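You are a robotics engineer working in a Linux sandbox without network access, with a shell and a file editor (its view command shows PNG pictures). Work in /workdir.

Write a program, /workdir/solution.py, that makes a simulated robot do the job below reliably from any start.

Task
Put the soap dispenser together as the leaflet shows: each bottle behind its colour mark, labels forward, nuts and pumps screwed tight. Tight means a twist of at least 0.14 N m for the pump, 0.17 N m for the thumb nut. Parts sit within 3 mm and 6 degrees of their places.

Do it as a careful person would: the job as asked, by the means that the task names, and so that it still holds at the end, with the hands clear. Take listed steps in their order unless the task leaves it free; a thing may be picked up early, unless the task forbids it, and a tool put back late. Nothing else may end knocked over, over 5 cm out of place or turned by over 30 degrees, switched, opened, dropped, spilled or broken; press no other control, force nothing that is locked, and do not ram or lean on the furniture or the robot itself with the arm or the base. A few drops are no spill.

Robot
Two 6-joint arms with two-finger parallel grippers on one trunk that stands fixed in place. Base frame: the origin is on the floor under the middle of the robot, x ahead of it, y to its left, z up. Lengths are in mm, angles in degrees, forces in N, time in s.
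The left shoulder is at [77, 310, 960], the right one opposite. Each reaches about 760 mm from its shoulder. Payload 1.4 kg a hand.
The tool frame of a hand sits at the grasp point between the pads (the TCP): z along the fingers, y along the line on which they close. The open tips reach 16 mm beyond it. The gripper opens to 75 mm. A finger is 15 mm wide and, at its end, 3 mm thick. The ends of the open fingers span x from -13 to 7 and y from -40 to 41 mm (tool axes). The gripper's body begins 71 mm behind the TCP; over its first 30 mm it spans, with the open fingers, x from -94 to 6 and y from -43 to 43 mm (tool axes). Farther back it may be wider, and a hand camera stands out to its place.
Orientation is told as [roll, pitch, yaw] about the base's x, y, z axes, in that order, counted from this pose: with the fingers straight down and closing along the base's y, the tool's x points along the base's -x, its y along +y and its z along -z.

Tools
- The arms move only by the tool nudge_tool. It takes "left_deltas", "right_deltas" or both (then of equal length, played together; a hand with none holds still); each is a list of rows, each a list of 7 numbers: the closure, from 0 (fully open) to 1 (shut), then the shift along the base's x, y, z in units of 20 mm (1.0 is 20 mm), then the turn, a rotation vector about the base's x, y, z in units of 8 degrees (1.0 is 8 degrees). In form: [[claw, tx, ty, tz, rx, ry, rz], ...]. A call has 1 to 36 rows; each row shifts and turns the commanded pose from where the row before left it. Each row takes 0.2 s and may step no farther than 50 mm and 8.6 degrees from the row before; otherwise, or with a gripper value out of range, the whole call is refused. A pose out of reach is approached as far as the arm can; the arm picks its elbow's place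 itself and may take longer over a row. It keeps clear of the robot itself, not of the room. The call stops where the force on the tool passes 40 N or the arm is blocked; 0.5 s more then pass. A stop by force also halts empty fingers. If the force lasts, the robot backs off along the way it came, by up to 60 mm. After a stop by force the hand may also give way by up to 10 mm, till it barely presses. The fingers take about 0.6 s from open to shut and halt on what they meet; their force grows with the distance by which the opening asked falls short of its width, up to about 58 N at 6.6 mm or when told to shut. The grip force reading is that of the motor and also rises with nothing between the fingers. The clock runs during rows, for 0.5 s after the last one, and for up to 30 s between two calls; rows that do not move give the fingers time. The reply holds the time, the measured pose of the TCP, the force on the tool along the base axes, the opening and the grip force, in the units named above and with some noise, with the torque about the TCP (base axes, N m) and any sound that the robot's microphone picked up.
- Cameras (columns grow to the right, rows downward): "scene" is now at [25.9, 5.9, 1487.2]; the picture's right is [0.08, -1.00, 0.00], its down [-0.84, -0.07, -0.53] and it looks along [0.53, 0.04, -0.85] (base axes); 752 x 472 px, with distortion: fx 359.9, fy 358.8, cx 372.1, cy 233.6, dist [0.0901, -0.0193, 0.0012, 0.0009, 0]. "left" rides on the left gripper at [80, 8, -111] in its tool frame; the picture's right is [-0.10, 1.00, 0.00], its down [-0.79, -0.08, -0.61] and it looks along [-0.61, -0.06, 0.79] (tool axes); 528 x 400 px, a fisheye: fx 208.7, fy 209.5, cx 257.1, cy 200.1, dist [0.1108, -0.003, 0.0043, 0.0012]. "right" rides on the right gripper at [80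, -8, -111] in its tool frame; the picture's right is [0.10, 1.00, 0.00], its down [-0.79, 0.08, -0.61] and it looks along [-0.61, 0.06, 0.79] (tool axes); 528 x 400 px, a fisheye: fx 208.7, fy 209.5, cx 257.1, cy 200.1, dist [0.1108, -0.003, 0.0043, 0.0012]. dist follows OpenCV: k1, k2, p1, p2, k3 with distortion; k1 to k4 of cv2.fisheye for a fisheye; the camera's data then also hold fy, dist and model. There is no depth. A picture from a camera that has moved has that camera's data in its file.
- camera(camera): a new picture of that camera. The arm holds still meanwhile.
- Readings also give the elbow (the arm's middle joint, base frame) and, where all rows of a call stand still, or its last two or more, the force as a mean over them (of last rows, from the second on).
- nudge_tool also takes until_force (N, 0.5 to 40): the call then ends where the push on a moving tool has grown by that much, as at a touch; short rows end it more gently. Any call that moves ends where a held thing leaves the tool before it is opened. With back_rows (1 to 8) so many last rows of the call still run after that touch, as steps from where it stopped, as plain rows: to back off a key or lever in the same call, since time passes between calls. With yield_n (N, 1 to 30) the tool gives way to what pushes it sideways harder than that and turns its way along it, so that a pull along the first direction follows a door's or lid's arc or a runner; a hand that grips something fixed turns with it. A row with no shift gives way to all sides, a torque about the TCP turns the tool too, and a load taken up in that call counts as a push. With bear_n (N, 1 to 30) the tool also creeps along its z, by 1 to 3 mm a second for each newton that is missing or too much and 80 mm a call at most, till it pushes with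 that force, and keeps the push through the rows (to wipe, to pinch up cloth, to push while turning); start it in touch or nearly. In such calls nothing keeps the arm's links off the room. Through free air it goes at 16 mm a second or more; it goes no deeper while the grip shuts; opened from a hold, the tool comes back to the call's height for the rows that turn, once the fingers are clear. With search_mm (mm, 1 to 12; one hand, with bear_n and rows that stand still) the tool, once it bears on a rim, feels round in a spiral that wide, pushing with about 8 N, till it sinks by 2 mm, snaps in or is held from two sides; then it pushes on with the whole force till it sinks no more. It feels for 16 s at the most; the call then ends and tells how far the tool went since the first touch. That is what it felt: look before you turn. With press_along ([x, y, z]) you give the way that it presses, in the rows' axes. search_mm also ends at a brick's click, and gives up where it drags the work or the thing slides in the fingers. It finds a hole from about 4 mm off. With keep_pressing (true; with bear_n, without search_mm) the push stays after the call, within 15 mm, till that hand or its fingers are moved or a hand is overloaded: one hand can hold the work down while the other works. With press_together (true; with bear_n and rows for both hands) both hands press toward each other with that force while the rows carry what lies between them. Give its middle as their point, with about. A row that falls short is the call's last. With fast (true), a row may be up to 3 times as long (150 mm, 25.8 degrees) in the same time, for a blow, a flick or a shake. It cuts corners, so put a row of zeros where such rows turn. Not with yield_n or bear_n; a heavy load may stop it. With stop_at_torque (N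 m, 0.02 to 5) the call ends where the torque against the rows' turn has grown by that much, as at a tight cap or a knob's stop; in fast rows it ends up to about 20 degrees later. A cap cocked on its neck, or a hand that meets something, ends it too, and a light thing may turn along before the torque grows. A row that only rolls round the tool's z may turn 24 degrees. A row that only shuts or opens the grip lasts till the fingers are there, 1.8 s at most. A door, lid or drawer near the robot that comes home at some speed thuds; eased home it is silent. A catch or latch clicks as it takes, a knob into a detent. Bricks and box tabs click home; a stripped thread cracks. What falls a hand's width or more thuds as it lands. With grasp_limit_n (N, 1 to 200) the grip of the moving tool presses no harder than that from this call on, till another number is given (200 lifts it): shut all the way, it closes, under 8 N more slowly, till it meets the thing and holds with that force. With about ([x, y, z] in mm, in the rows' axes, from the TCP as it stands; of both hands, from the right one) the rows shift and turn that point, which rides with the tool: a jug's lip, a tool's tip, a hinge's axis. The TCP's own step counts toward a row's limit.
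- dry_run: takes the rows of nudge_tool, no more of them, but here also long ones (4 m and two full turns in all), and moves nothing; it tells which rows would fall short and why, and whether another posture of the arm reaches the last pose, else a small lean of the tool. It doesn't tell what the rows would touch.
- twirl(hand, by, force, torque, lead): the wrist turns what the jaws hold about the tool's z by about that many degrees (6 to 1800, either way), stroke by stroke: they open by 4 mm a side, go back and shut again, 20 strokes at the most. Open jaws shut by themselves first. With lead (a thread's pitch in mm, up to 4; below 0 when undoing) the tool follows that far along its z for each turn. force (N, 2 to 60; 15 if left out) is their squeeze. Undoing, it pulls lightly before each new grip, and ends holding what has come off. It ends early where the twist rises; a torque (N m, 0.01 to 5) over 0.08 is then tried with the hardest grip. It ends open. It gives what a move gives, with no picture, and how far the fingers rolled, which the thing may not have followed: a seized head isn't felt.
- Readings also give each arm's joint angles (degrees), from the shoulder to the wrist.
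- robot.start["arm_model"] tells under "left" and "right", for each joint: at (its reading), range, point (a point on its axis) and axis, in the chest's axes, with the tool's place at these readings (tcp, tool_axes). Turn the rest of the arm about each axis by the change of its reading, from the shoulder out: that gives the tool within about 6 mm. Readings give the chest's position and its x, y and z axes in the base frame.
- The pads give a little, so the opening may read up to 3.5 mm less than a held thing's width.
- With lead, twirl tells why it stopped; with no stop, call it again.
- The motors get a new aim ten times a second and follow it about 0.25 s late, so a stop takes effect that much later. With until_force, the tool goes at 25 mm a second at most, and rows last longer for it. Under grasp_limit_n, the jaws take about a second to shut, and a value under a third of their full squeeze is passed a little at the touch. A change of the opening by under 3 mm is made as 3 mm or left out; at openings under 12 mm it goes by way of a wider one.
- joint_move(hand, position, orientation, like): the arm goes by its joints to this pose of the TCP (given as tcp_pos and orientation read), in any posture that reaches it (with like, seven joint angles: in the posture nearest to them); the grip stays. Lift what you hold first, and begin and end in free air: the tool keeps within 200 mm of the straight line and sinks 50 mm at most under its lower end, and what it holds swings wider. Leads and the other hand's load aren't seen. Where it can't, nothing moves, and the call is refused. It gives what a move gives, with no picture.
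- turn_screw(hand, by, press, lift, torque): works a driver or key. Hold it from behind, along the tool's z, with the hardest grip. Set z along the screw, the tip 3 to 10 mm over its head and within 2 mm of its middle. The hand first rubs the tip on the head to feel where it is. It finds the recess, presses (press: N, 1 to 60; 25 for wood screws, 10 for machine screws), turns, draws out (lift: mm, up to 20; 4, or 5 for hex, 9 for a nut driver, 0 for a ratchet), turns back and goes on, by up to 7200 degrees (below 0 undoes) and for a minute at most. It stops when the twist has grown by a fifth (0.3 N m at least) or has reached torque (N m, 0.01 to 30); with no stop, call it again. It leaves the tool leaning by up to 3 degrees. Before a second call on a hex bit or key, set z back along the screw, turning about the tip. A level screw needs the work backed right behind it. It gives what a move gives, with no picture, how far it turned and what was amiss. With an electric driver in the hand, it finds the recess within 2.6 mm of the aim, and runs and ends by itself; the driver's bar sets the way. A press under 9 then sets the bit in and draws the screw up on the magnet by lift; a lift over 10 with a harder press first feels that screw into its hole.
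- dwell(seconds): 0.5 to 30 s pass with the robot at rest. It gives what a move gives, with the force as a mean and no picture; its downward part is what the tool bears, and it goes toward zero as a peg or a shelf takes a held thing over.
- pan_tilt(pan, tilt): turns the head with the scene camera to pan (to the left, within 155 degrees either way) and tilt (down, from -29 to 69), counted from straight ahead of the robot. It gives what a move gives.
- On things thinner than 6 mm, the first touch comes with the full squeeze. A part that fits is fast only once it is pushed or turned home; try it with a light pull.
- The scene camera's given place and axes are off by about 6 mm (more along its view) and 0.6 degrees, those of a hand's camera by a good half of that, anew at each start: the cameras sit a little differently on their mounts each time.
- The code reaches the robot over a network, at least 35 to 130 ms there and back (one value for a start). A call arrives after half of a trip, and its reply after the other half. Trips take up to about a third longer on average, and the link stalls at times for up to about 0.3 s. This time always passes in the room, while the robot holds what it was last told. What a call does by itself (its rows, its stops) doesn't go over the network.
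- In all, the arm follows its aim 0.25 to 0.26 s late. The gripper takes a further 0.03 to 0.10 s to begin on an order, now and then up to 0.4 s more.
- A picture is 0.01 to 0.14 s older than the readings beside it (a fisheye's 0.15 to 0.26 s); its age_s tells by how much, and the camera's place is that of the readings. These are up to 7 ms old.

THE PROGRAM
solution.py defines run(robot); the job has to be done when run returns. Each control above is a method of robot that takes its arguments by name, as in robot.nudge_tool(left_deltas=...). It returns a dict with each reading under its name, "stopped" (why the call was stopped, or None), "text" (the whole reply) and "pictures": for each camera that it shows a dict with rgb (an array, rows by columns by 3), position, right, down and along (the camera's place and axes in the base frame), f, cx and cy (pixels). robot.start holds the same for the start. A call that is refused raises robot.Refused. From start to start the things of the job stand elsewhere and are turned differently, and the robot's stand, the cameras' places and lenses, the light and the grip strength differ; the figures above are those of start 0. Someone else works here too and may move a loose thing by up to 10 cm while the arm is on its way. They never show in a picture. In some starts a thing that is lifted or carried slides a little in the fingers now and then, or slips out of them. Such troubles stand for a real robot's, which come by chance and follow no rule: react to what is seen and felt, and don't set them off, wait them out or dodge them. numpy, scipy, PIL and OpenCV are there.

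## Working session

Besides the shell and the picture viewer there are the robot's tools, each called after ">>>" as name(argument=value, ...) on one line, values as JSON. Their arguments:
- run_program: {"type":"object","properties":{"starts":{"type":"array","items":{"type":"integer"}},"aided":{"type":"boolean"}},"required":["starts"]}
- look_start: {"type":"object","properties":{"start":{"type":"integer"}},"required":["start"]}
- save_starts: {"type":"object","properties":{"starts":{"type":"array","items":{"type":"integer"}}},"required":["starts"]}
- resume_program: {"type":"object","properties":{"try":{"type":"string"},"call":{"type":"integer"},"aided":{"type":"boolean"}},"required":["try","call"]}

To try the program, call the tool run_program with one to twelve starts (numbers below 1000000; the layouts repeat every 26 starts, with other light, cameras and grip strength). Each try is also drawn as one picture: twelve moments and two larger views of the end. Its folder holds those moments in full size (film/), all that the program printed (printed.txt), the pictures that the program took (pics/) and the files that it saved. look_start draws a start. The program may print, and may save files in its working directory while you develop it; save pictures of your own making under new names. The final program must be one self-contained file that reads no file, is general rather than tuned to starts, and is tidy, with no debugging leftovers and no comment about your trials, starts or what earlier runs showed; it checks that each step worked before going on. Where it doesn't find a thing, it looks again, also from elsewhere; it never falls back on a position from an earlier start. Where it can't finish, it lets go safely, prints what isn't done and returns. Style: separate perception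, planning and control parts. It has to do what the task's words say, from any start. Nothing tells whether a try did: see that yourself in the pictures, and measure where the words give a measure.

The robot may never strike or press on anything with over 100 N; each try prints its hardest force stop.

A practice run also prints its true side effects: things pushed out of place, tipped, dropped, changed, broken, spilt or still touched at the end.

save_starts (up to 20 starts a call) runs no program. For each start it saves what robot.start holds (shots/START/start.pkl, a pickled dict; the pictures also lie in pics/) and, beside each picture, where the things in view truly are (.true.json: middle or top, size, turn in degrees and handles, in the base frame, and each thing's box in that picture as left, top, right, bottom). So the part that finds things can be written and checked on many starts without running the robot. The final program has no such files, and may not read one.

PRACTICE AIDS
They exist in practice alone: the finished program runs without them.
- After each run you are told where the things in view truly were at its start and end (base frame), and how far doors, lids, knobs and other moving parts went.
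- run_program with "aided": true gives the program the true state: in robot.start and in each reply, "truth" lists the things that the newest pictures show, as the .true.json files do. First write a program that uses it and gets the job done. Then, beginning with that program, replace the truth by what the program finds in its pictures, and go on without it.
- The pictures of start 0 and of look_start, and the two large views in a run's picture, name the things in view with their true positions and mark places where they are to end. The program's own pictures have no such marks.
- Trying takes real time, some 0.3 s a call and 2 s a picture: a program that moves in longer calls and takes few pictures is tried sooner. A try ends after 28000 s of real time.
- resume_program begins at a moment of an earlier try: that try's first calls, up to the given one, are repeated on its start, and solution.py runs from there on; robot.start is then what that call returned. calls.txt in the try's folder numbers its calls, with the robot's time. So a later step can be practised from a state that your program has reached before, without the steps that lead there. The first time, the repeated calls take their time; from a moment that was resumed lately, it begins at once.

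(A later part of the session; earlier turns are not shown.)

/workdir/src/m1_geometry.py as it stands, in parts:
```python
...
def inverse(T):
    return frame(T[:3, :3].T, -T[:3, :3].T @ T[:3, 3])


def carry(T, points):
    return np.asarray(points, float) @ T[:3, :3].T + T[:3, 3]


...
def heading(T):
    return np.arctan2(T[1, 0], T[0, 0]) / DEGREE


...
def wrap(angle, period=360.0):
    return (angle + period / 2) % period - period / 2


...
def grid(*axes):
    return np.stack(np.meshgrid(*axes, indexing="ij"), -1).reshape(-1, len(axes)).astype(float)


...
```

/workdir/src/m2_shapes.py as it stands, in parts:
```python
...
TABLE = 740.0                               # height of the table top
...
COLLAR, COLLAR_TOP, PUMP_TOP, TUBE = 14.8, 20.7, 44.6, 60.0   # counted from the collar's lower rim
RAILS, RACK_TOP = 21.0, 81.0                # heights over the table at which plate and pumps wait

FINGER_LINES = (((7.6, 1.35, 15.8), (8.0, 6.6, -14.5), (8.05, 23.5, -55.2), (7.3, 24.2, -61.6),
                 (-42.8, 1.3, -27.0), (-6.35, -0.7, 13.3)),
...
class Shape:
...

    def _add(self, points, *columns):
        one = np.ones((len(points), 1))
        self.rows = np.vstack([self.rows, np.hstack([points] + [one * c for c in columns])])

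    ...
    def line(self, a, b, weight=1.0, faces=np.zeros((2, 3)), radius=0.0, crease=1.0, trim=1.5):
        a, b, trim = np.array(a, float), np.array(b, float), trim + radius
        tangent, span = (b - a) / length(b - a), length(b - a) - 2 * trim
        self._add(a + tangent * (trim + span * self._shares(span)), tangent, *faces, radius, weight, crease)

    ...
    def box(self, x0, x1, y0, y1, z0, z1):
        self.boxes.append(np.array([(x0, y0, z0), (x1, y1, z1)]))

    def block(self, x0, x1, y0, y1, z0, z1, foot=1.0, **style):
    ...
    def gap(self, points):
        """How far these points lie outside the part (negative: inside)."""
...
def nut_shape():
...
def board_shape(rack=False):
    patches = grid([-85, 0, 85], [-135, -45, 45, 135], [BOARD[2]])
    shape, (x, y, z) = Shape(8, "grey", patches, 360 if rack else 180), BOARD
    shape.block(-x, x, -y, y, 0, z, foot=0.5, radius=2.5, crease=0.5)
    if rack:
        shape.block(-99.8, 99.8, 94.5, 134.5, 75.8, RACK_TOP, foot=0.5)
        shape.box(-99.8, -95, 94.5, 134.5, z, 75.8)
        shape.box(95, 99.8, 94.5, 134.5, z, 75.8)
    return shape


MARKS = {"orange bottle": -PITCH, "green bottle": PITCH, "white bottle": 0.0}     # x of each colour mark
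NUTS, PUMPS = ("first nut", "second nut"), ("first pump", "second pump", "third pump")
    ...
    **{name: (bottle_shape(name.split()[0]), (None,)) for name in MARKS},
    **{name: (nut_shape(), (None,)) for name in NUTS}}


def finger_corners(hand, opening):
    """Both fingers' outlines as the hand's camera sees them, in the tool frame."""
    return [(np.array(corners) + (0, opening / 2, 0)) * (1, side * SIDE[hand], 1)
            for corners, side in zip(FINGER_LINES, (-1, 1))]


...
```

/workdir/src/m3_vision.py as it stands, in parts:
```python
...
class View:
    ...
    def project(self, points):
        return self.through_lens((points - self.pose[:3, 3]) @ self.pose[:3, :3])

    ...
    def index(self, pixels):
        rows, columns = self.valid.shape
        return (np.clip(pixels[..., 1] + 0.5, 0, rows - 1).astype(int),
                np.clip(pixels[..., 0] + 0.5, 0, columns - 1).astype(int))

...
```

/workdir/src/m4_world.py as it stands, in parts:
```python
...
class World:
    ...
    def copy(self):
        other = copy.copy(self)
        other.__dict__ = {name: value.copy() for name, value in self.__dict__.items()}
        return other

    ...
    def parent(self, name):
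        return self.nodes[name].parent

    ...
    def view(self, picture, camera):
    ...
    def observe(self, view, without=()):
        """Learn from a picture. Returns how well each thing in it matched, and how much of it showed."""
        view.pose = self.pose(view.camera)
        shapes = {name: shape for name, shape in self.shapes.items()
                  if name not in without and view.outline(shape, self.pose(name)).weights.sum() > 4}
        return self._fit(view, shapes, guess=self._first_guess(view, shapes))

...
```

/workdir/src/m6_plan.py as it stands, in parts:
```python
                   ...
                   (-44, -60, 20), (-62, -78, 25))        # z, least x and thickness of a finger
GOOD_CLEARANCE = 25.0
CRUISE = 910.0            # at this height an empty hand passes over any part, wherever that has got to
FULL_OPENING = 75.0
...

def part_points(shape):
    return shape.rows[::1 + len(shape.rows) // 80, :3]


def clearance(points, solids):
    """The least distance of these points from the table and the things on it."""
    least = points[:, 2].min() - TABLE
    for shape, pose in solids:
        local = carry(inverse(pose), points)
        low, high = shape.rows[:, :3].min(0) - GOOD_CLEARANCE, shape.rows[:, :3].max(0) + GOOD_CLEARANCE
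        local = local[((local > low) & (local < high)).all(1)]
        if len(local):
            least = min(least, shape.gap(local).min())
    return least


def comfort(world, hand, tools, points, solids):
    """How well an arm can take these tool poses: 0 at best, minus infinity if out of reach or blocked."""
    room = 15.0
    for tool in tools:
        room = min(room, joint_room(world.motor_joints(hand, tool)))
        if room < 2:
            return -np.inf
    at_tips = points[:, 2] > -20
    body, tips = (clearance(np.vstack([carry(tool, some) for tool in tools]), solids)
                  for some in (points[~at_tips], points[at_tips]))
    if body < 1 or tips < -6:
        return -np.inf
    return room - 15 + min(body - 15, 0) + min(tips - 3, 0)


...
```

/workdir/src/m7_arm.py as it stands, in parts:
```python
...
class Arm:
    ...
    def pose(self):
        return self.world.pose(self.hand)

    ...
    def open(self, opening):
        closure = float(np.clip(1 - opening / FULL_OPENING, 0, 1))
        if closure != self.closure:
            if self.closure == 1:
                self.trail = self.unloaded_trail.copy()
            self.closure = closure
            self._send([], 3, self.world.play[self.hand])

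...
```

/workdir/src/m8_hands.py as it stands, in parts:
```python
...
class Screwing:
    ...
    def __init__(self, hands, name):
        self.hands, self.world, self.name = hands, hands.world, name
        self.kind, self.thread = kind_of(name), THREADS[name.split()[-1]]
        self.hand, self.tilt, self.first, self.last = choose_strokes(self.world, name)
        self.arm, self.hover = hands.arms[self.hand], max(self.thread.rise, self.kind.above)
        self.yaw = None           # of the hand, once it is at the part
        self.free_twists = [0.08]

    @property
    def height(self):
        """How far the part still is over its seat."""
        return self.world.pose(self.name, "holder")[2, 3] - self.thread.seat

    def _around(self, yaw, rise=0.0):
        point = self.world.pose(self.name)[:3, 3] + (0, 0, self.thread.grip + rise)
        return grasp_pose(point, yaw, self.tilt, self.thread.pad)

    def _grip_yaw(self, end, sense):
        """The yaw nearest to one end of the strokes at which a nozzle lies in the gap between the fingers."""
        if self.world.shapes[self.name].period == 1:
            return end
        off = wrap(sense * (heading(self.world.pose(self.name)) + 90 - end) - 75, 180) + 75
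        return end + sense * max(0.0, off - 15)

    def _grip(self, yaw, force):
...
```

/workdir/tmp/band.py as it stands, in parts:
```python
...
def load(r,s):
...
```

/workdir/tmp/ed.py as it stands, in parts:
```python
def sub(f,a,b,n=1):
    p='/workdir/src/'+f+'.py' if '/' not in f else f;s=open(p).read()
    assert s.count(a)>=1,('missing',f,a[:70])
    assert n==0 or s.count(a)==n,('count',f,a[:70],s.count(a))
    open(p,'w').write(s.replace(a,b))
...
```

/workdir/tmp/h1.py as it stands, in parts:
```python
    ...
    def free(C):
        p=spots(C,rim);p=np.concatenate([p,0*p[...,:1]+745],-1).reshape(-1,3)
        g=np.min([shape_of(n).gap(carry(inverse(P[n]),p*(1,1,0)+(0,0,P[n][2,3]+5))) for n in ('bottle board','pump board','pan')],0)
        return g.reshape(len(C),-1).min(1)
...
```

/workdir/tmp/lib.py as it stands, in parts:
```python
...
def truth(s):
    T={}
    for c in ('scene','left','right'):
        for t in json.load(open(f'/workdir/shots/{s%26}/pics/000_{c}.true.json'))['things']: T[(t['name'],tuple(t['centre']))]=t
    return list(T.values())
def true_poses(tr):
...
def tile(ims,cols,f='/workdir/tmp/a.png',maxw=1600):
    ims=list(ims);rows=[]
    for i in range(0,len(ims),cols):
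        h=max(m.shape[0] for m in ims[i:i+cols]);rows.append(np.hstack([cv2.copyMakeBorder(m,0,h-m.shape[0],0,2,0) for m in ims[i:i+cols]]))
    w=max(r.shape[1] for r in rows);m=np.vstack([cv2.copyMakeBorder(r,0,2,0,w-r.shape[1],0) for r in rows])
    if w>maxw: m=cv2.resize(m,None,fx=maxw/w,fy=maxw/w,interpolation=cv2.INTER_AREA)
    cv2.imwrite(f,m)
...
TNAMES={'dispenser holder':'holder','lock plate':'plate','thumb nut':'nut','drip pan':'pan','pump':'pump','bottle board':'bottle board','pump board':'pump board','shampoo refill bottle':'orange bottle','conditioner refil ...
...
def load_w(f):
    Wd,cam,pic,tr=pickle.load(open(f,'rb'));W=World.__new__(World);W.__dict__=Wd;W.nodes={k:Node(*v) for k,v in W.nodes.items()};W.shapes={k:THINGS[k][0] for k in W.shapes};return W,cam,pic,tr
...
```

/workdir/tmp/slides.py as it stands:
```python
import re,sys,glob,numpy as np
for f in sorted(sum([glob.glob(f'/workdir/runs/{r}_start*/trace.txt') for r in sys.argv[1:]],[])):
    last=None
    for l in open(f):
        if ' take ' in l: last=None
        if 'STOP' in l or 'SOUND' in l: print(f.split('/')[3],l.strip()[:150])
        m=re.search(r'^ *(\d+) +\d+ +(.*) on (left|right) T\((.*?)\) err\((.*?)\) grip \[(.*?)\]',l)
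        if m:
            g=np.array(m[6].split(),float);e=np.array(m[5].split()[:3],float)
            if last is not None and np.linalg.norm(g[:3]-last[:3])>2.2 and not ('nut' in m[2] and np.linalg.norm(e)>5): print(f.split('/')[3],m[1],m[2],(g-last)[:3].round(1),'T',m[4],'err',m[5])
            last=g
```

```bash
cd /workdir; for r in 024_start33 027_start40 027_start41 027_start46 027_start50 027_start51; do echo "== $r"; grep -E " take |shut_on|STOP|SOUND| bring | feed |let_go" runs/$r/trace.txt | cut -c1-70 | grep -v shut_on | head -34 | awk '{printf "%s %s %s %s | ", $1,$2,$3,$4} END{print ""}'; done; for r in 022 023 024; do for d in runs/${r}_*; do echo "$d $(grep -c ' take ' $d/trace.txt) $(grep -c -i 'slipped\|thud' $d/trace.txt)"; done; done | tr '\n' ';'
```

```text
== 024_start33
24 100 let_go left | 28 105 take green | 37 125 bring left | 40 135 feed left | 47 146 let_go left | 65 198 take white | 75 219 bring left | 77 231 STOP nudge_tool | 77 231 SOUND ['heard: | 
== 027_start40
26 109 let_go left | 30 114 take green | 42 138 bring left | 45 150 feed left | 52 161 let_go left | 56 166 take white | 66 185 bring left | 70 202 feed left | 78 216 let_go left | 82 222 take orange | 93 244 bring left | 97 260 feed left | 105 274 let_go left | 109 280 take plate | 123 314 bring right | 125 321 feed right | 128 330 STOP nudge_tool | 
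== 027_start41
25 100 let_go left | 29 105 take green | 40 126 bring left | 43 137 feed left | 52 154 let_go left | 59 169 take white | 71 193 bring left | 74 204 feed left | 81 214 let_go left | 85 220 take orange | 94 238 STOP nudge_tool | 
== 027_start46
26 102 let_go left | 33 118 take green | 44 136 bring left | 48 151 feed left | 56 165 let_go left | 60 171 take white | 71 194 bring left | 72 197 STOP nudge_tool | 
== 027_start50
26 97 let_go left | 30 102 take green | 40 120 STOP nudge_tool | 48 141 take green | 59 162 bring left | 62 174 feed left | 69 184 let_go left | 73 190 take white | 83 210 bring left | 84 214 STOP nudge_tool | 
== 027_start51
25 90 let_go left | 33 110 take green | 44 128 bring left | 47 137 feed left | 55 151 let_go left | 62 165 take white | 73 188 bring left | 77 208 feed left | 85 222 let_go left | 89 228 take orange | 99 248 bring left | 100 257 STOP nudge_tool | 100 257 SOUND ['heard: | 
runs/022_start26  ;runs/022_start27  ;runs/022_start28  ;runs/022_start29  ;runs/022_start30  ;runs/022_start31  ;runs/022_start32  ;runs/022_start33  ;runs/022_start34  ;runs/022_start35  ;runs/022_start36  ;runs/022_start37  ;runs/023_start26 3 0;runs/023_start27 3 0;runs/023_start28 3 0;runs/023_start29 3 0;runs/024_start26 7 0;runs/024_start27 7 2;runs/024_start28 12 0;runs/024_start29 8 0;runs/024_start30 8 0;runs/024_start31 13 0;runs/024_start32 14 0;runs/024_start33 2 1;grep: runs/022_start26/trace.txt: No such file or directory
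grep: runs/022_start26/trace.txt: No such file or directory
grep: runs/022_start27/trace.txt: No such file or directory
grep: runs/022_start27/trace.txt: No such file or directory
grep: runs/022_start28/trace.txt: No such file or directory
grep: runs/022_start28/trace.txt: No such file or directory
grep: runs/022_start29/trace.txt: No such file or directory
grep: runs/022_start29/trace.txt: No such file or directory
grep: runs/022_start30/trace.txt: No such file or directory
grep: runs/022_start30/trace.txt: No such file or directory
grep: runs/022_start31/trace.txt: No such file or directory
grep: runs/022_start31/trace.txt: No such file or directory
grep: runs/022_start32/trace.txt: No such file or directory
grep: runs/022_start32/trace.txt: No such file or directory
grep: runs/022_start33/trace.txt: No such file or directory
grep: runs/022_start33/trace.txt: No such file or directory
grep: runs/022_start34/trace.txt: No such file or directory
grep: runs/022_start34/trace.txt: No such file or directory
grep: runs/022_start35/trace.txt: No such file or directory
grep: runs/022_start35/trace.txt: No such file or directory
grep: runs/022_start36/trace.txt: No such file or directory
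grep: runs/022_start36/trace.txt: No such file or directory
grep: runs/022_start37/trace.txt: No such file or directory
grep: runs/022_start37/trace.txt: No such file or directory
```

```bash
cd /workdir; python3 tmp/slides.py 027 | cut -c1-150 | head -70
```

```text
027_start40 69 white bottle [2.6 0.  5.4] T 2.9 85.0 107 y1 t1 err 0.1 0.6 -1.0 y-1 l1
027_start40 125 plate [1.3 0.  3.3] T -1.7 18.2 141 y0 t1 err -1.2 1.5 3.1 y-0 l1
027_start40 128   330 STOP nudge_tool stopped in row 8 (right hand): the held thing left the tool; the commanded pose is now the measured one
027_start41 94   238 STOP nudge_tool stopped in row 5 (left hand): the held thing left the tool; the commanded pose is now the measured one
027_start44 414 first pump [ 1.5  0.  -1.9] T -57.6 17.4 118 y-9 t7 err -0.0 1.3 -0.1 y-0 l6
027_start44 416 first pump [ 0.8  0.  -2.8] T -57.6 17.4 118 y-8 t8 err -0.2 1.4 -0.2 y-3 l6
027_start45 430 first pump [ 1.5 -0.2 -2.6] T 56.2 22.1 119 y-12 t12 err 1.2 0.3 -1.2 y2 l8
027_start45 557 second pump [ 0.3  0.1 -2.4] T -0.5 22.2 119 y-33 t12 err 1.4 1.5 -0.2 y3 l7
027_start45 693 third pump [ 1.3 -0.  -2.3] T -57.4 23.3 119 y-40 t6 err 0.6 -0.5 -0.4 y0 l2
027_start46 72   197 STOP nudge_tool stopped in row 5 (left hand): the held thing left the tool; the commanded pose is now the measured one
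027_start47 476 first pump [ 1.1  0.  -2.2] T 56.9 22.0 119 y-13 t12 err -0.3 3.2 -0.9 y3 l5
027_start48 94 orange bottle [2.4 0.5 0.7] T -56.8 -43.2 110 y-8 t1 err -0.0 0.2 0.7 y4 l1
027_start50 40   120 STOP nudge_tool stopped in row 1 (left hand): the held thing left the tool; the commanded pose is now the measured one
027_start50 84   214 STOP nudge_tool stopped in row 6 (left hand): the held thing left the tool; the commanded pose is now the measured one
027_start51 85 white bottle [-0.9 -0.2  5.3] T -0.7 22.2 69 y1 t0 err -0.0 0.4 0.6 y-1 l0
027_start51 100   257 STOP nudge_tool stopped in row 29 (left hand): the held thing left the tool; the commanded pose is now the measured one
027_start51 100   257 SOUND ['heard: thud']
```

```bash
cd /workdir; cat > tmp/t1.py <<'E'
import cv2,numpy as np
ims=[cv2.imread(f'/workdir/shots/{s}/pics/000_scene.png')[40:400,60:700] for s in (1,7,14,20)]
cv2.imwrite('/workdir/tmp/a.png',np.vstack([np.hstack(ims[:2]),np.hstack(ims[2:])]))
E
python3 tmp/t1.py; python3 - <<'E'
import json
for t in json.load(open('/workdir/shots/7/pics/000_scene.true.json'))['things']: print({k:v for k,v in t.items() if k not in('box',)})
E
ls runs/027_start51 | grep -v '^[wo]_' | head -30; ls runs/027_start51/film
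```

```text
{'name': 'dispenser holder', 'centre': [399.0, 183.0, 798.0], 'size': [240.0, 124.0, 117.0], 'yaw': -159.0, 'tilt': 0, 'foot_top_z': [740.0, 857.0]}
{'name': 'shampoo refill bottle', 'centre': [497.0, 408.0, 806.0], 'size': [48.0, 48.0, 114.0], 'yaw': -85.0, 'tilt': 0, 'foot_top_z': [749.0, 863.0]}
{'name': 'conditioner refill bottle', 'centre': [437.0, 484.0, 806.0], 'size': [48.0, 48.0, 114.0], 'yaw': 108.0, 'tilt': 0, 'foot_top_z': [749.0, 863.0]}
{'name': 'body wash refill bottle', 'centre': [392.0, 399.0, 806.0], 'size': [48.0, 48.0, 114.0], 'yaw': -85.0, 'tilt': 0, 'foot_top_z': [749.0, 863.0]}
{'name': 'lock plate', 'centre': [369.0, -52.0, 763.0], 'size': [238.0, 42.0, 4.0], 'yaw': -3.0, 'tilt': 0, 'foot_top_z': [761.0, 765.0]}
{'name': 'drip pan', 'centre': [358.0, 559.0, 757.0], 'size': [160.0, 40.0, 17.0], 'yaw': 10.0, 'tilt': 0, 'foot_top_z': [749.0, 766.0]}
{'name': 'pump', 'centre': [514.0, -56.0, 813.0], 'size': [30.0, 41.0, 105.0], 'yaw': -93.0, 'tilt': 0, 'foot_top_z': [761.0, 866.0]}
{'name': 'pump', 'centre': [510.0, -125.0, 813.0], 'size': [30.0, 41.0, 105.0], 'yaw': -93.0, 'tilt': 0, 'foot_top_z': [761.0, 866.0]}
{'name': 'pump', 'centre': [506.0, -195.0, 813.0], 'size': [30.0, 41.0, 105.0], 'yaw': -93.0, 'tilt': 0, 'foot_top_z': [761.0, 866.0]}
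{'name': 'thumb nut', 'centre': [298.0, -158.0, 756.0], 'size': [25.0, 25.0, 15.0], 'yaw': -93.0, 'tilt': 0, 'foot_top_z': [749.0, 764.0]}
{'name': 'thumb nut', 'centre': [383.0, -145.0, 756.0], 'size': [25.0, 25.0, 15.0], 'yaw': -27.0, 'tilt': 0, 'foot_top_z': [749.0, 764.0]}
{'name': 'bottle board', 'centre': [388.0, 454.0, 744.0], 'size': [220.0, 320.0, 9.0], 'yaw': -85.0, 'tilt': 0, 'foot_top_z': [740.0, 749.0]}
{'name': 'note block', 'centre': [258.0, 685.0, 780.0], 'size': [52.0, 16.0, 80.0], 'yaw': -86.0, 'tilt': 0, 'foot_top_z': [740.0, 820.0]}
{'name': 'steel cup', 'centre': [258.0, 780.0, 777.0], 'size': [52.0, 52.0, 75.0], 'yaw': -90.0, 'tilt': 0, 'foot_top_z': [740.0, 815.0]}
{'name': 'green caddy', 'centre': [435.0, 730.0, 772.0], 'size': [170.0, 240.0, 64.0], 'yaw': -90.0, 'tilt': 0, 'foot_top_z': [740.0, 804.0]}
{'name': 'pump board', 'centre': [401.0, -119.0, 780.0], 'size': [220.0, 320.0, 81.0], 'yaw': -93.0, 'tilt': 0, 'foot_top_z': [740.0, 821.0]}
calls.txt
ck_0000.pkl
ck_0013.pkl
ck_0029.pkl
ck_0059.pkl
ck_0089.pkl
film
film.png
log.pkl
pics
printed.txt
solution.py
trace.txt
00_0s.png
01_46s.png
02_73s.png
03_104s.png
04_137s.png
05_164s.png
06_213s.png
07_257s.png
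08_277s.png
09_358s.png
10_367s.png
11_442s.png
```

View /workdir/tmp/a.png

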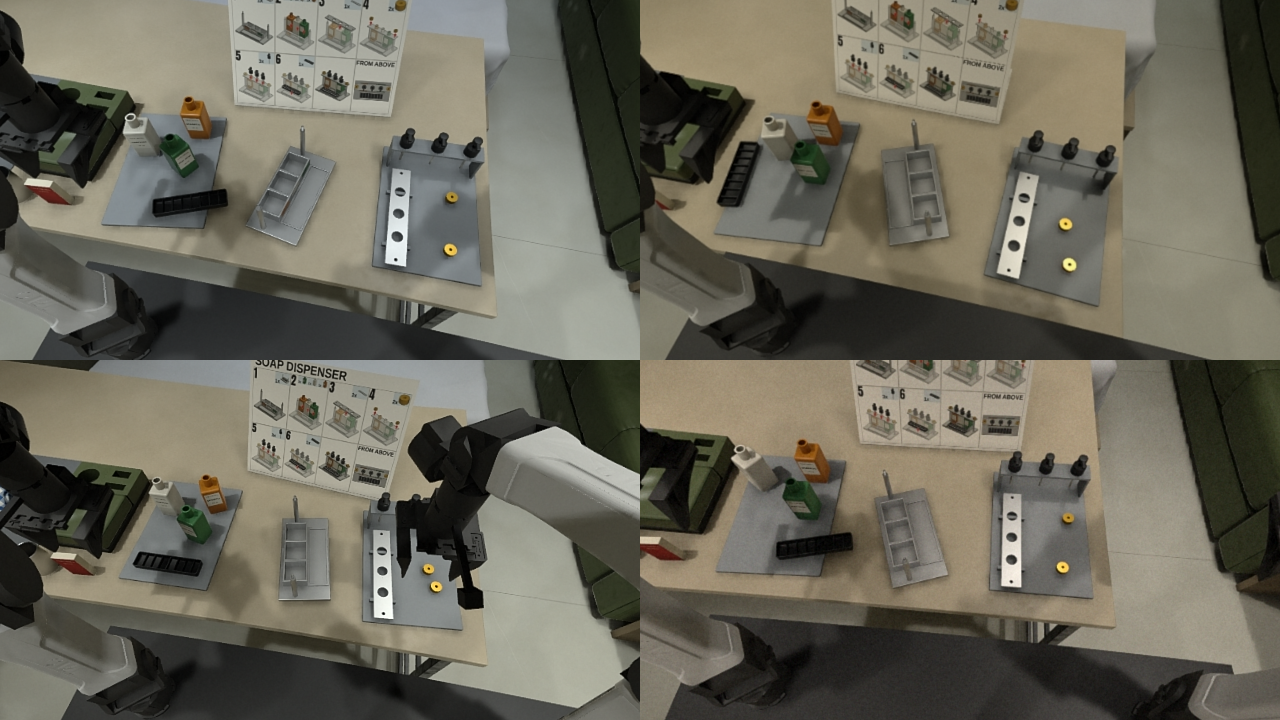

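```bash
cd /workdir; for d in runs/026_* runs/027_*; do grep -E "pan on holder" $d/trace.txt | head -6 | sed "s|^|${d#runs/} |" | cut -c1-130; done; sed -n 1,12p tmp/panm3.py 2>/dev/null | cut -c1-200; ls tmp
```

```text
026_start26   58   159       pan on holder T(1.0 -33.2 20 y-180 t0) err(-2.4 -1.7 2.4 y0 l7)  
026_start26   61   167       pan on holder T(1.0 -33.2 20 y-180 t0) err(-1.5 -1.0 0.1 y0 l5)  
026_start27   54   154       pan on holder T(0.2 -33.5 20 y-180 t0) err(0.8 -0.8 2.1 y0 l2)  
026_start27   57   162       pan on holder T(0.2 -33.5 20 y-180 t0) err(0.8 0.1 0.3 y-0 l2)  
026_start31   58   166       pan on holder T(-1.0 -33.1 20 y0 t0) err(-0.3 -1.6 1.2 y1 l4)  
026_start31   61   176       pan on holder T(-1.0 -33.1 20 y0 t0) err(0.4 -0.9 -0.3 y1 l2)  
026_start32   56   164       pan on holder T(-0.6 -32.2 23 y0 t6) err(2.3 0.6 -2.4 y1 l6)  
026_start32   59   174       pan on holder T(-0.6 -32.2 23 y0 t6) err(2.9 0.2 -1.4 y1 l6)  
026_start32   63   186       pan on holder T(-0.6 -32.2 23 y0 t6) err(2.8 0.2 -1.2 y1 l6)  
026_start32   63   186       pan on holder T(-0.6 -32.2 23 y0 t6) err(2.8 0.2 -1.1 y1 l6)  
026_start32   67   198       pan on holder T(-0.6 -32.2 23 y0 t6) err(2.8 -0.4 -1.2 y1 l6)  
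026_start32   69   201       pan on holder T(-0.6 -32.2 23 y0 t6) err(2.8 -0.3 -1.3 y1 l6)  
026_start38   60   171       pan on holder T(1.2 -33.7 20 y0 t0) err(0.1 -0.5 -1.2 y0 l2)  
026_start38   63   182       pan on holder T(1.2 -33.7 20 y0 t0) err(-0.3 -0.8 -0.6 y-0 l3)  
026_start39   56   163       pan on holder T(1.4 -32.9 20 y-180 t0) err(-3.1 -1.6 0.6 y-0 l3)  
026_start39   59   172       pan on holder T(1.4 -32.9 20 y-180 t0) err(-2.6 -1.2 -0.5 y-0 l2)  
027_start42  794  1787       pan on holder T(-1.0 -33.1 20 y-180 t0) err(-0.4 2.3 1.4 y-1 l1)  
027_start42  797  1797       pan on holder T(-1.0 -33.1 20 y-180 t0) err(0.2 1.8 0.9 y-2 l3)  
027_start44  759  1701       pan on holder T(0.4 -34.0 20 y0 t0) err(0.5 0.2 0.2 y0 l2)  
027_start44  762  1710       pan on holder T(0.4 -34.0 20 y0 t0) err(0.7 0.5 -0.1 y0 l2)  
027_start45  811  1838       pan on holder T(-1.8 -33.7 20 y0 t0) err(0.4 0.3 1.3 y-0 l1)  
027_start45  814  1848       pan on holder T(-1.8 -33.7 20 y0 t0) err(0.8 0.3 0.7 y-0 l1)  
027_start47  836  1873       pan on holder T(-0.8 -34.0 20 y0 t0) err(-0.5 0.0 0.9 y0 l1)  
027_start47  839  1884       pan on holder T(-0.8 -34.0 20 y0 t0) err(-0.0 0.6 -0.3 y0 l1)  
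027_start48  768  1729       pan on holder T(0.2 -34.2 20 y-180 t0) err(-1.2 2.4 0.7 y-1 l1)  
027_start48  771  1738       pan on holder T(0.2 -34.2 20 y-180 t0) err(-1.1 1.6 1.2 y-1 l3)  
027_start48  775  1750       pan on holder T(0.2 -34.2 20 y-180 t0) err(-1.1 1.5 1.2 y-1 l3)  
027_start48  775  1750       pan on holder T(0.2 -34.2 20 y-180 t0) err(-1.1 1.4 1.1 y-1 l3)  
027_start48  779  1763       pan on holder T(0.2 -34.2 20 y-180 t0) err(-1.3 1.6 1.0 y-1 l3)  
027_start48  781  1767       pan on holder T(0.2 -34.2 20 y-180 t0) err(-1.3 1.7 0.9 y-1 l2)  
exec(open('/workdir/tmp/panm.py').read().replace("__name__=='__main__'","0").replace("name.ljust(22),k,",""))
def variant(X=79.7,Y=19.6,Z=17.0,foot=2.2,ribz=13.0,ribw=0.0,wr=.7,fw=1.0,cr=.2,both=0):
    shape=Shape(3,"black",grid(np.linspace(-68,68,5),[-9,9],[Z-4]),180)
    shape.rectangle(-X,X,-Y,Y,Z,1.0,1,crease=cr,trim=5)
    shape.rectangle(-X,X,-Y,Y,foot,fw,-1,crease=cr,trim=5)
    shape.box(-X,X,-Y,Y,foot,ribz-.5)
    for k in range(-3,4):
        if ribw:
            for s in (-1,1): shape.line((20*k+s*ribw,-13,ribz),(20*k+s*ribw,13,ribz),wr,(s*AXES[0],s*AXES[0]))
        else: shape.line((20*k,-13,ribz),(20*k,13,ribz),wr)
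    return shape
B=dict(ribw=.7,wr=1.5,cr=0,fw=.4)
a.png
armdata.pkl
b.png
band.py
band2.py
band3.py
band4.py
band5.py
bg.py
blob.py
c1.py
c2.py
c3.py
common.py
crop.py
dbg.pkl
dbg.py
devtools.py
dims.pkl
dims_1.5.pkl
dims_2.2.pkl
e1.py
e10.py
e11.py
e12.py
e13.py
e14.py
e15.py
e16.py
e17.py
e18.py
e2.py
e3.py
e4.py
e5.py
e6.py
e7.py
e8.py
e9.py
ed.py
f1.py
f2.py
f3.py
f4.py
f5.py
f6.py
f7.py
fa.txt
fake.py
fb.txt
fingers.pkl
fs.py
fs2.py
g1.pkl
g1.py
g2.pkl
gone.py
gone2.py
h1.py
hold_poses.pkl
hold_poses2.pkl
kin1.py
kin2.py
l2.py
lay.py
lg.py
lib.py
m0.png
m12.png
m18.png
m24.png
m6.png
mk1.py
mont.py
nutv.py
o.py
o1
o1.py
o2
o2.py
ortho.py
panf.py
panm.py
panm2.py
panm3.py
panonly.py
panv.py
poses3.pkl
poses4.pkl
poses4_1.5.pkl
poses4_2.2.pkl
r1.py
rect.py
s1.txt
s2.txt
s26.jpg
s27.jpg
s28.jpg
s29.jpg
s30.jpg
s31.jpg
s32.jpg
s33.jpg
s34.jpg
s35.jpg
s36.jpg
s37.jpg
shapes0.py
sheet.py
slides.py
src_old
src_old2
still.py
surv.py
t1.py
t2.py
t2a.txt
t2b.txt
t3.py
t3a.txt
t3b.txt
t4.py
t5.py
tones.pkl
tones.py
tones2.py
tr.py
v.sh
views.pkl
w26.pkl
w27.pkl
w28.pkl
w29.pkl
w30.pkl
w31.pkl
w32.pkl
w33.pkl
w34.pkl
w35.pkl
w36.pkl
w37.pkl
x.py
z.py
```

```bash
cd /workdir; cat > tmp/t1.py <<'E'
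exec(open('/workdir/tmp/lib.py').read())
for s in range(26):
    tr=truth(s);P=true_poses(tr);B=P.get('pump board')
    out=''
    if B is not None and 'plate' in P:
        T=inverse(B)@P['plate'];out+='plate %s %.0f '%(T[:3,3].round(0),wrap(heading(T),180))
    BB=P.get('bottle board')
    for t in tr:
        if t['name'] not in TNAMES: out+='| %s %s '%(t['name'][:6],np.array(t['centre'][:2]).astype(int))
    print(s,'BB',BB[:2,3] if BB is not None else '',out[:170])
E
python3 tmp/t1.py; grep -n "pump" tmp/fake.py | head; cat tmp/fake.py | head -40
```

```text
0 BB [449. 390.] plate [-65. -35.  21.] -90 | note b [308 585] | steel  [308 680] | green  [485 630] 
1 BB [443. 439.] plate [-65. -36.  21.] -90 | note b [308 635] | steel  [308 730] | green  [485 680] 
2 BB [450. 433.] plate [-65. -36.  21.] -90 | note b [308 635] | steel  [308 730] | green  [485 680] 
3 BB [396. 461.] plate [-65. -36.  21.] -90 | note b [258 685] | steel  [258 780] | green  [435 730] 
4 BB [451. 382.] plate [-65. -36.  21.] -90 
5 BB [397. 493.] plate [-66. -36.  21.] -90 | leafle [723 205] 
6 BB [383. 352.] plate [-65. -36.  21.] -90 | leafle [728 148] 
7 BB [388. 454.] plate [-65. -35.  21.] -90 | note b [258 685] | steel  [258 780] | green  [435 730] 
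8 BB [441. 328.] plate [-66. -36.  21.] -90 
9 BB [382. 458.] plate [-65. -36.  21.] -90 | leafle [689 158] 
10 BB [450. 439.] plate [-65. -35.  21.] -90 | note b [308 635] | steel  [308 730] | green  [485 680] 
11 BB [402. 335.] plate [-65. -36.  21.] -90 | note b [258 535] | green  [435 580] | steel  [258 630] 
12 BB [388. 386.] plate [-65. -35.  21.] -90 | note b [258 585] | steel  [258 680] | green  [435 630] 
13 BB [390. 397.] plate [-64. -36.  21.] -90 
14 BB [463. 437.] plate [-65. -35.  21.] -90 | note b [308 635] | steel  [308 730] | green  [485 680] 
15 BB [390. 438.] plate [-65. -36.  21.] -90 | note b [258 635] | steel  [258 730] | green  [435 680] 
16 BB [374. 437.] plate [-65. -36.  21.] -90 | note b [258 635] | steel  [258 730] | green  [435 680] 
17 BB [433. 364.] plate [-65. -36.  21.] -90 
18 BB [388. 397.] plate [-65. -37.  21.] -90 | note b [258 635] | steel  [258 730] | green  [435 680] 
19 BB [393. 474.] plate [-65. -37.  21.] -90 | note b [258 685] | steel  [258 780] | green  [435 730] 
20 BB [445. 433.] plate [-65. -36.  21.] -90 | note b [308 635] | steel  [308 730] | green  [485 680] 
21 BB [328. 363.] plate [-65. -35.  21.] -90 | leafle [669 104] 
22 BB [395. 383.] plate [-65. -37.  21.] -90 | note b [258 585] | steel  [258 680] | green  [435 630] 
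23 BB [387. 465.] plate [-65. -37.  21.] -90 | leafle [724 226] 
24 BB [500. 340.] plate [-65. -36.  21.] -90 | note b [358 585] | steel  [358 680] | green  [535 630] 
25 BB [394. 444.] plate [-65. -36.  21.] -90 
4:    P=true_poses(truth(s));R={'pump 1':PUMPS[0],'pump 2':PUMPS[1],'pump 3':PUMPS[2],'nut 1':NUTS[0],'nut 2':NUTS[1]}
exec(open('/workdir/tmp/lib.py').read())
# planning-only harness: perfect arm, no vision
def truth_world(s):
    P=true_poses(truth(s));R={'pump 1':PUMPS[0],'pump 2':PUMPS[1],'pump 3':PUMPS[2],'nut 1':NUTS[0],'nut 2':NUTS[1]}
    return {R.get(k,k):T for k,T in P.items()}
class Fake:
    Refused=KeyError
    def __init__(s,n): s.start=pickle.load(open(f'/workdir/shots/{n}/start.pkl','rb'));s.t=0;s.pics=0
    def pan_tilt(s,**k): pass
LOG=[];R=None;CUR=[None]
def _send(self,commands,rest,play,**o):
    R.t+=.2*(len(commands)+rest)+.7
    self.reply=dict(self.reply);w=self.reply[self.hand+'_gripper_width']=kind_of(CUR[0]).width if self.closure==1 else 75*(1-self.closure)
    self.world.arm_moved(self.hand,self.aim.copy(),play,w)
    self.reply[self.hand+'_wrist_torque']=[0,0,.5 if CUR[0] and CUR[0].split()[-1] in THREADS and J.world.parent(CUR[0])=='holder' and J.world.pose(CUR[0],'holder')[2,3]-THREADS[CUR[0].split()[-1]].seat<.9 else .05]
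    LOW[0]=min(LOW[0],joint_room(self.aim))
Arm._send=_send;Arm._restate_command=lambda s:0;LOW=[99]
_shut=Hands.shut_on
def shut_on(s,h,n,f): CUR[0]=n;_shut(s,h,n,f)
Hands.shut_on=shut_on
_st=Hands.leave_on_thread
def st(s,h,n,seat,d,a):
    _st(s,h,n,seat,d,a);T=s.world.pose(n,'holder');T[2,3]=THREADS[n.split()[-1]].seat+6.7;s.world.put(n,T,SEATED,'holder')
Hands.leave_on_thread=st
_lg=Hands.let_go
def lg(s,h,n,p,T,sp=SEATED):
    if n in('plate','pan'): T=moved(z=-1)@T
    _lg(s,h,n,p,T,sp)
Hands.let_go=lg
def see(s,h,*e): R.pics+=1;return [1,2]
Watch.see=see
def survey(s):
    if not s.world.shapes:
        for k,T in P.items(): s.world.put(k,T,spread_on_plane(3,2),None,THINGS[k][0])
        for k in MARKS: s.labels[k]=np.array([5,-5,-5,-5.])
Watch.survey=survey
Job.check=lambda s:s.hands.park(*SIDE)
_cg=choose_grasp
def choose_grasp(W,n,ways):
    t=time.time();p=_cg(W,n,ways);k=kind_of(n);tools=[moved(z=z)@W.pose(n)@p.grasp for z in (max(k.lift,k.above+15),0)];t2=[T@p.square for T in p.way.poses]
```

```bash
cd /workdir; cp -r src tmp/src_old3; cat > tmp/t1.py <<'E'
exec(open('/workdir/tmp/lib.py').read())
# rectified top view of the plate's bars in the pump board's frame
ims=[]
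for f in sorted(glob.glob('/workdir/runs/027_start44/w_*.pkl')):
    W,cam,pic,tr=load_w(f)
    if cam!='right' or 'plate' not in W.shapes or W.parent('plate') is None: continue
    v=W.view(pic,cam);W.observe(v)
    g=grid(np.arange(60,-130,-.5),np.arange(-120,-10,.5),[21.]);P=carry(W.pose('pump board'),g[:,[1,0,2]])
    uv=v.project(P).reshape(380,220,2);im=cv2.remap(pic['rgb'][...,::-1].copy(),uv.astype(np.float32),None,1)
    for y in range(-120,60,20): cv2.putText(im,str(y),(0,int((60-y)*2)+4),0,.35,(0,255,255));cv2.line(im,(30,int((60-y)*2)),(38,int((60-y)*2)),(0,255,255))
    for x in range(-100,-10,20): cv2.line(im,(int((x+120)*2),0),(int((x+120)*2),8),(0,255,255))
    if v.free[v.index(uv)].mean()>.9: ims.append(im)
    if len(ims)>=4: break
tile(ims,4)
E
OMP_NUM_THREADS=1 python3 tmp/t1.py
```

```text
(no output)
```

View /workdir/tmp/a.png

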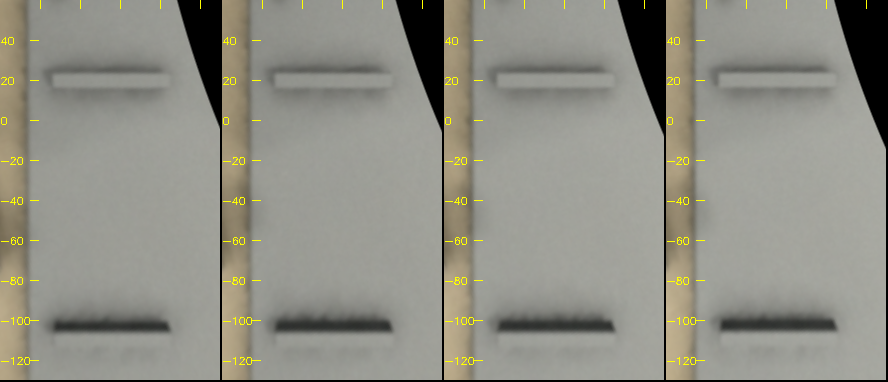

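```bash
cd /workdir; cat > tmp/t1.py <<'E'
exec(open('/workdir/tmp/ed.py').read())
F='src/m2_shapes.py'
sub(F,"""        shape.box(95, 99.8, 94.5, 134.5, z, 75.8)
""","""        shape.box(95, 99.8, 94.5, 134.5, z, 75.8)
        for rail in (-109, 20):
            shape.box(-94, -35, rail - 3.5, rail + 3.5, z, RAILS)
""")
sub(F,"""    def _add(self, points, *columns):""","""    @property
    def points(self):
        return self.rows[::1 + len(self.rows) // 80, :3]

    @property
    def middle(self):
        return self.rows[:, :3].mean(0)

    def _add(self, points, *columns):""")
sub(F,"""def finger_corners(hand, opening):""","""def clearance(points, solids):
    \"\"\"The least distance of these points from the table and the things on it. Things far off are left out.\"\"\"
    least = points[:, 2].min() - TABLE
    for shape, pose in solids:
        local = carry(inverse(pose), points)
        low, high = shape.rows[:, :3].min(0) - GOOD_CLEARANCE, shape.rows[:, :3].max(0) + GOOD_CLEARANCE
        local = local[((local > low) & (local < high)).all(1)]
        if len(local):
            least = min(least, shape.gap(local).min())
    return least


def finger_corners(hand, opening):""")
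sub(F,"""# heights over the table at which plate and pumps wait
""","""# heights over the table at which plate and pumps wait
GOOD_CLEARANCE = 25.0
""")
sub(F,"""    **{name: (nut_shape(), (None,)) for name in NUTS}}
""","""    **{name: (nut_shape(), (None,)) for name in NUTS}}
PARTS = (*MARKS, "plate", *NUTS, *PUMPS, "pan")


def family(name):
    return name.split()[-1]
""")
F='src/m6_plan.py'
block(F,"def part_points(shape):","def comfort(","")
sub(F,"GOOD_CLEARANCE = 25.0\n","")
E
cat tmp/ed.py; python3 tmp/t1.py; grep -n "part_points\|split()" src/*.py; sed -n '/^def hand_points/,/^def grasp_pose/p' src/m6_plan.py
```

```text
def sub(f,a,b,n=1):
    p='/workdir/src/'+f+'.py' if '/' not in f else f;s=open(p).read()
    assert s.count(a)>=1,('missing',f,a[:70])
    assert n==0 or s.count(a)==n,('count',f,a[:70],s.count(a))
    open(p,'w').write(s.replace(a,b))
def block(f,a,b,new):
    p='/workdir/src/'+f+'.py' if '/' not in f else f;s=open(p).read();i=s.index(a);j=s.index(b,i+1) if b else len(s)
    open(p,'w').write(s[:i]+new+s[j:])
src/m2_shapes.py:243:    **{name: (bottle_shape(name.split()[0]), (None,)) for name in MARKS},
src/m2_shapes.py:249:    return name.split()[-1]
src/m6_plan.py:38:    return KINDS[name.split()[-1]]
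src/m6_plan.py:78:            or clearance(carry(way.poses[0], part_points(world.shapes[name])), others) > 6]
src/m6_plan.py:102:    thread, others = THREADS[name.split()[-1]], world.solids(name)
src/m6_plan.py:144:        points = np.vstack([points, carry(world.pose(held, hand), part_points(world.shapes[held]))])
src/m8_hands.py:214:        self.line_up(hand, name, lambda: over(kind.lift), part_points(world.shapes[name]), 3)
src/m8_hands.py:253:        self.kind, self.thread = kind_of(name), THREADS[name.split()[-1]]
def hand_points(opening):
    """Points on the fingers, the gripper's body and the camera, in the tool frame."""
    fingers = [(x, side * (opening / 2 + out), z) for z, least, thick in FINGER_SECTIONS for side in (-1, 1)
               for x in np.linspace(least, 8, 2 + (8 - least) // 14)
               for out in (0, np.interp(x, (least, -6), (min(thick, 3 - z / 6), thick)) if least < -6 else thick)]
    return np.vstack([fingers, grid(np.linspace(-94, 6, 9), np.linspace(-45, 45, 7), [-71, -86, -101, -140]),
                      grid([30, 45, 60, 75, 90, 104], [-28, -14, 0, 14, 28], [-92, -135])])


def comfort(world, hand, tools, points, solids):
    """How well an arm can take these tool poses: 0 at best, minus infinity if out of reach or blocked."""
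    room = 15.0
    for tool in tools:
        room = min(room, joint_room(world.motor_joints(hand, tool)))
        if room < 2:
            return -np.inf
    at_tips = points[:, 2] > -20
    body, tips = (clearance(np.vstack([carry(tool, some) for tool in tools]), solids)
                  for some in (points[~at_tips], points[at_tips]))
    if body < 1 or tips < -6:
        return -np.inf
    return room - 15 + min(body - 15, 0) + min(tips - 3, 0)


def grasp_pose(point, yaw, tilt, pad):
```

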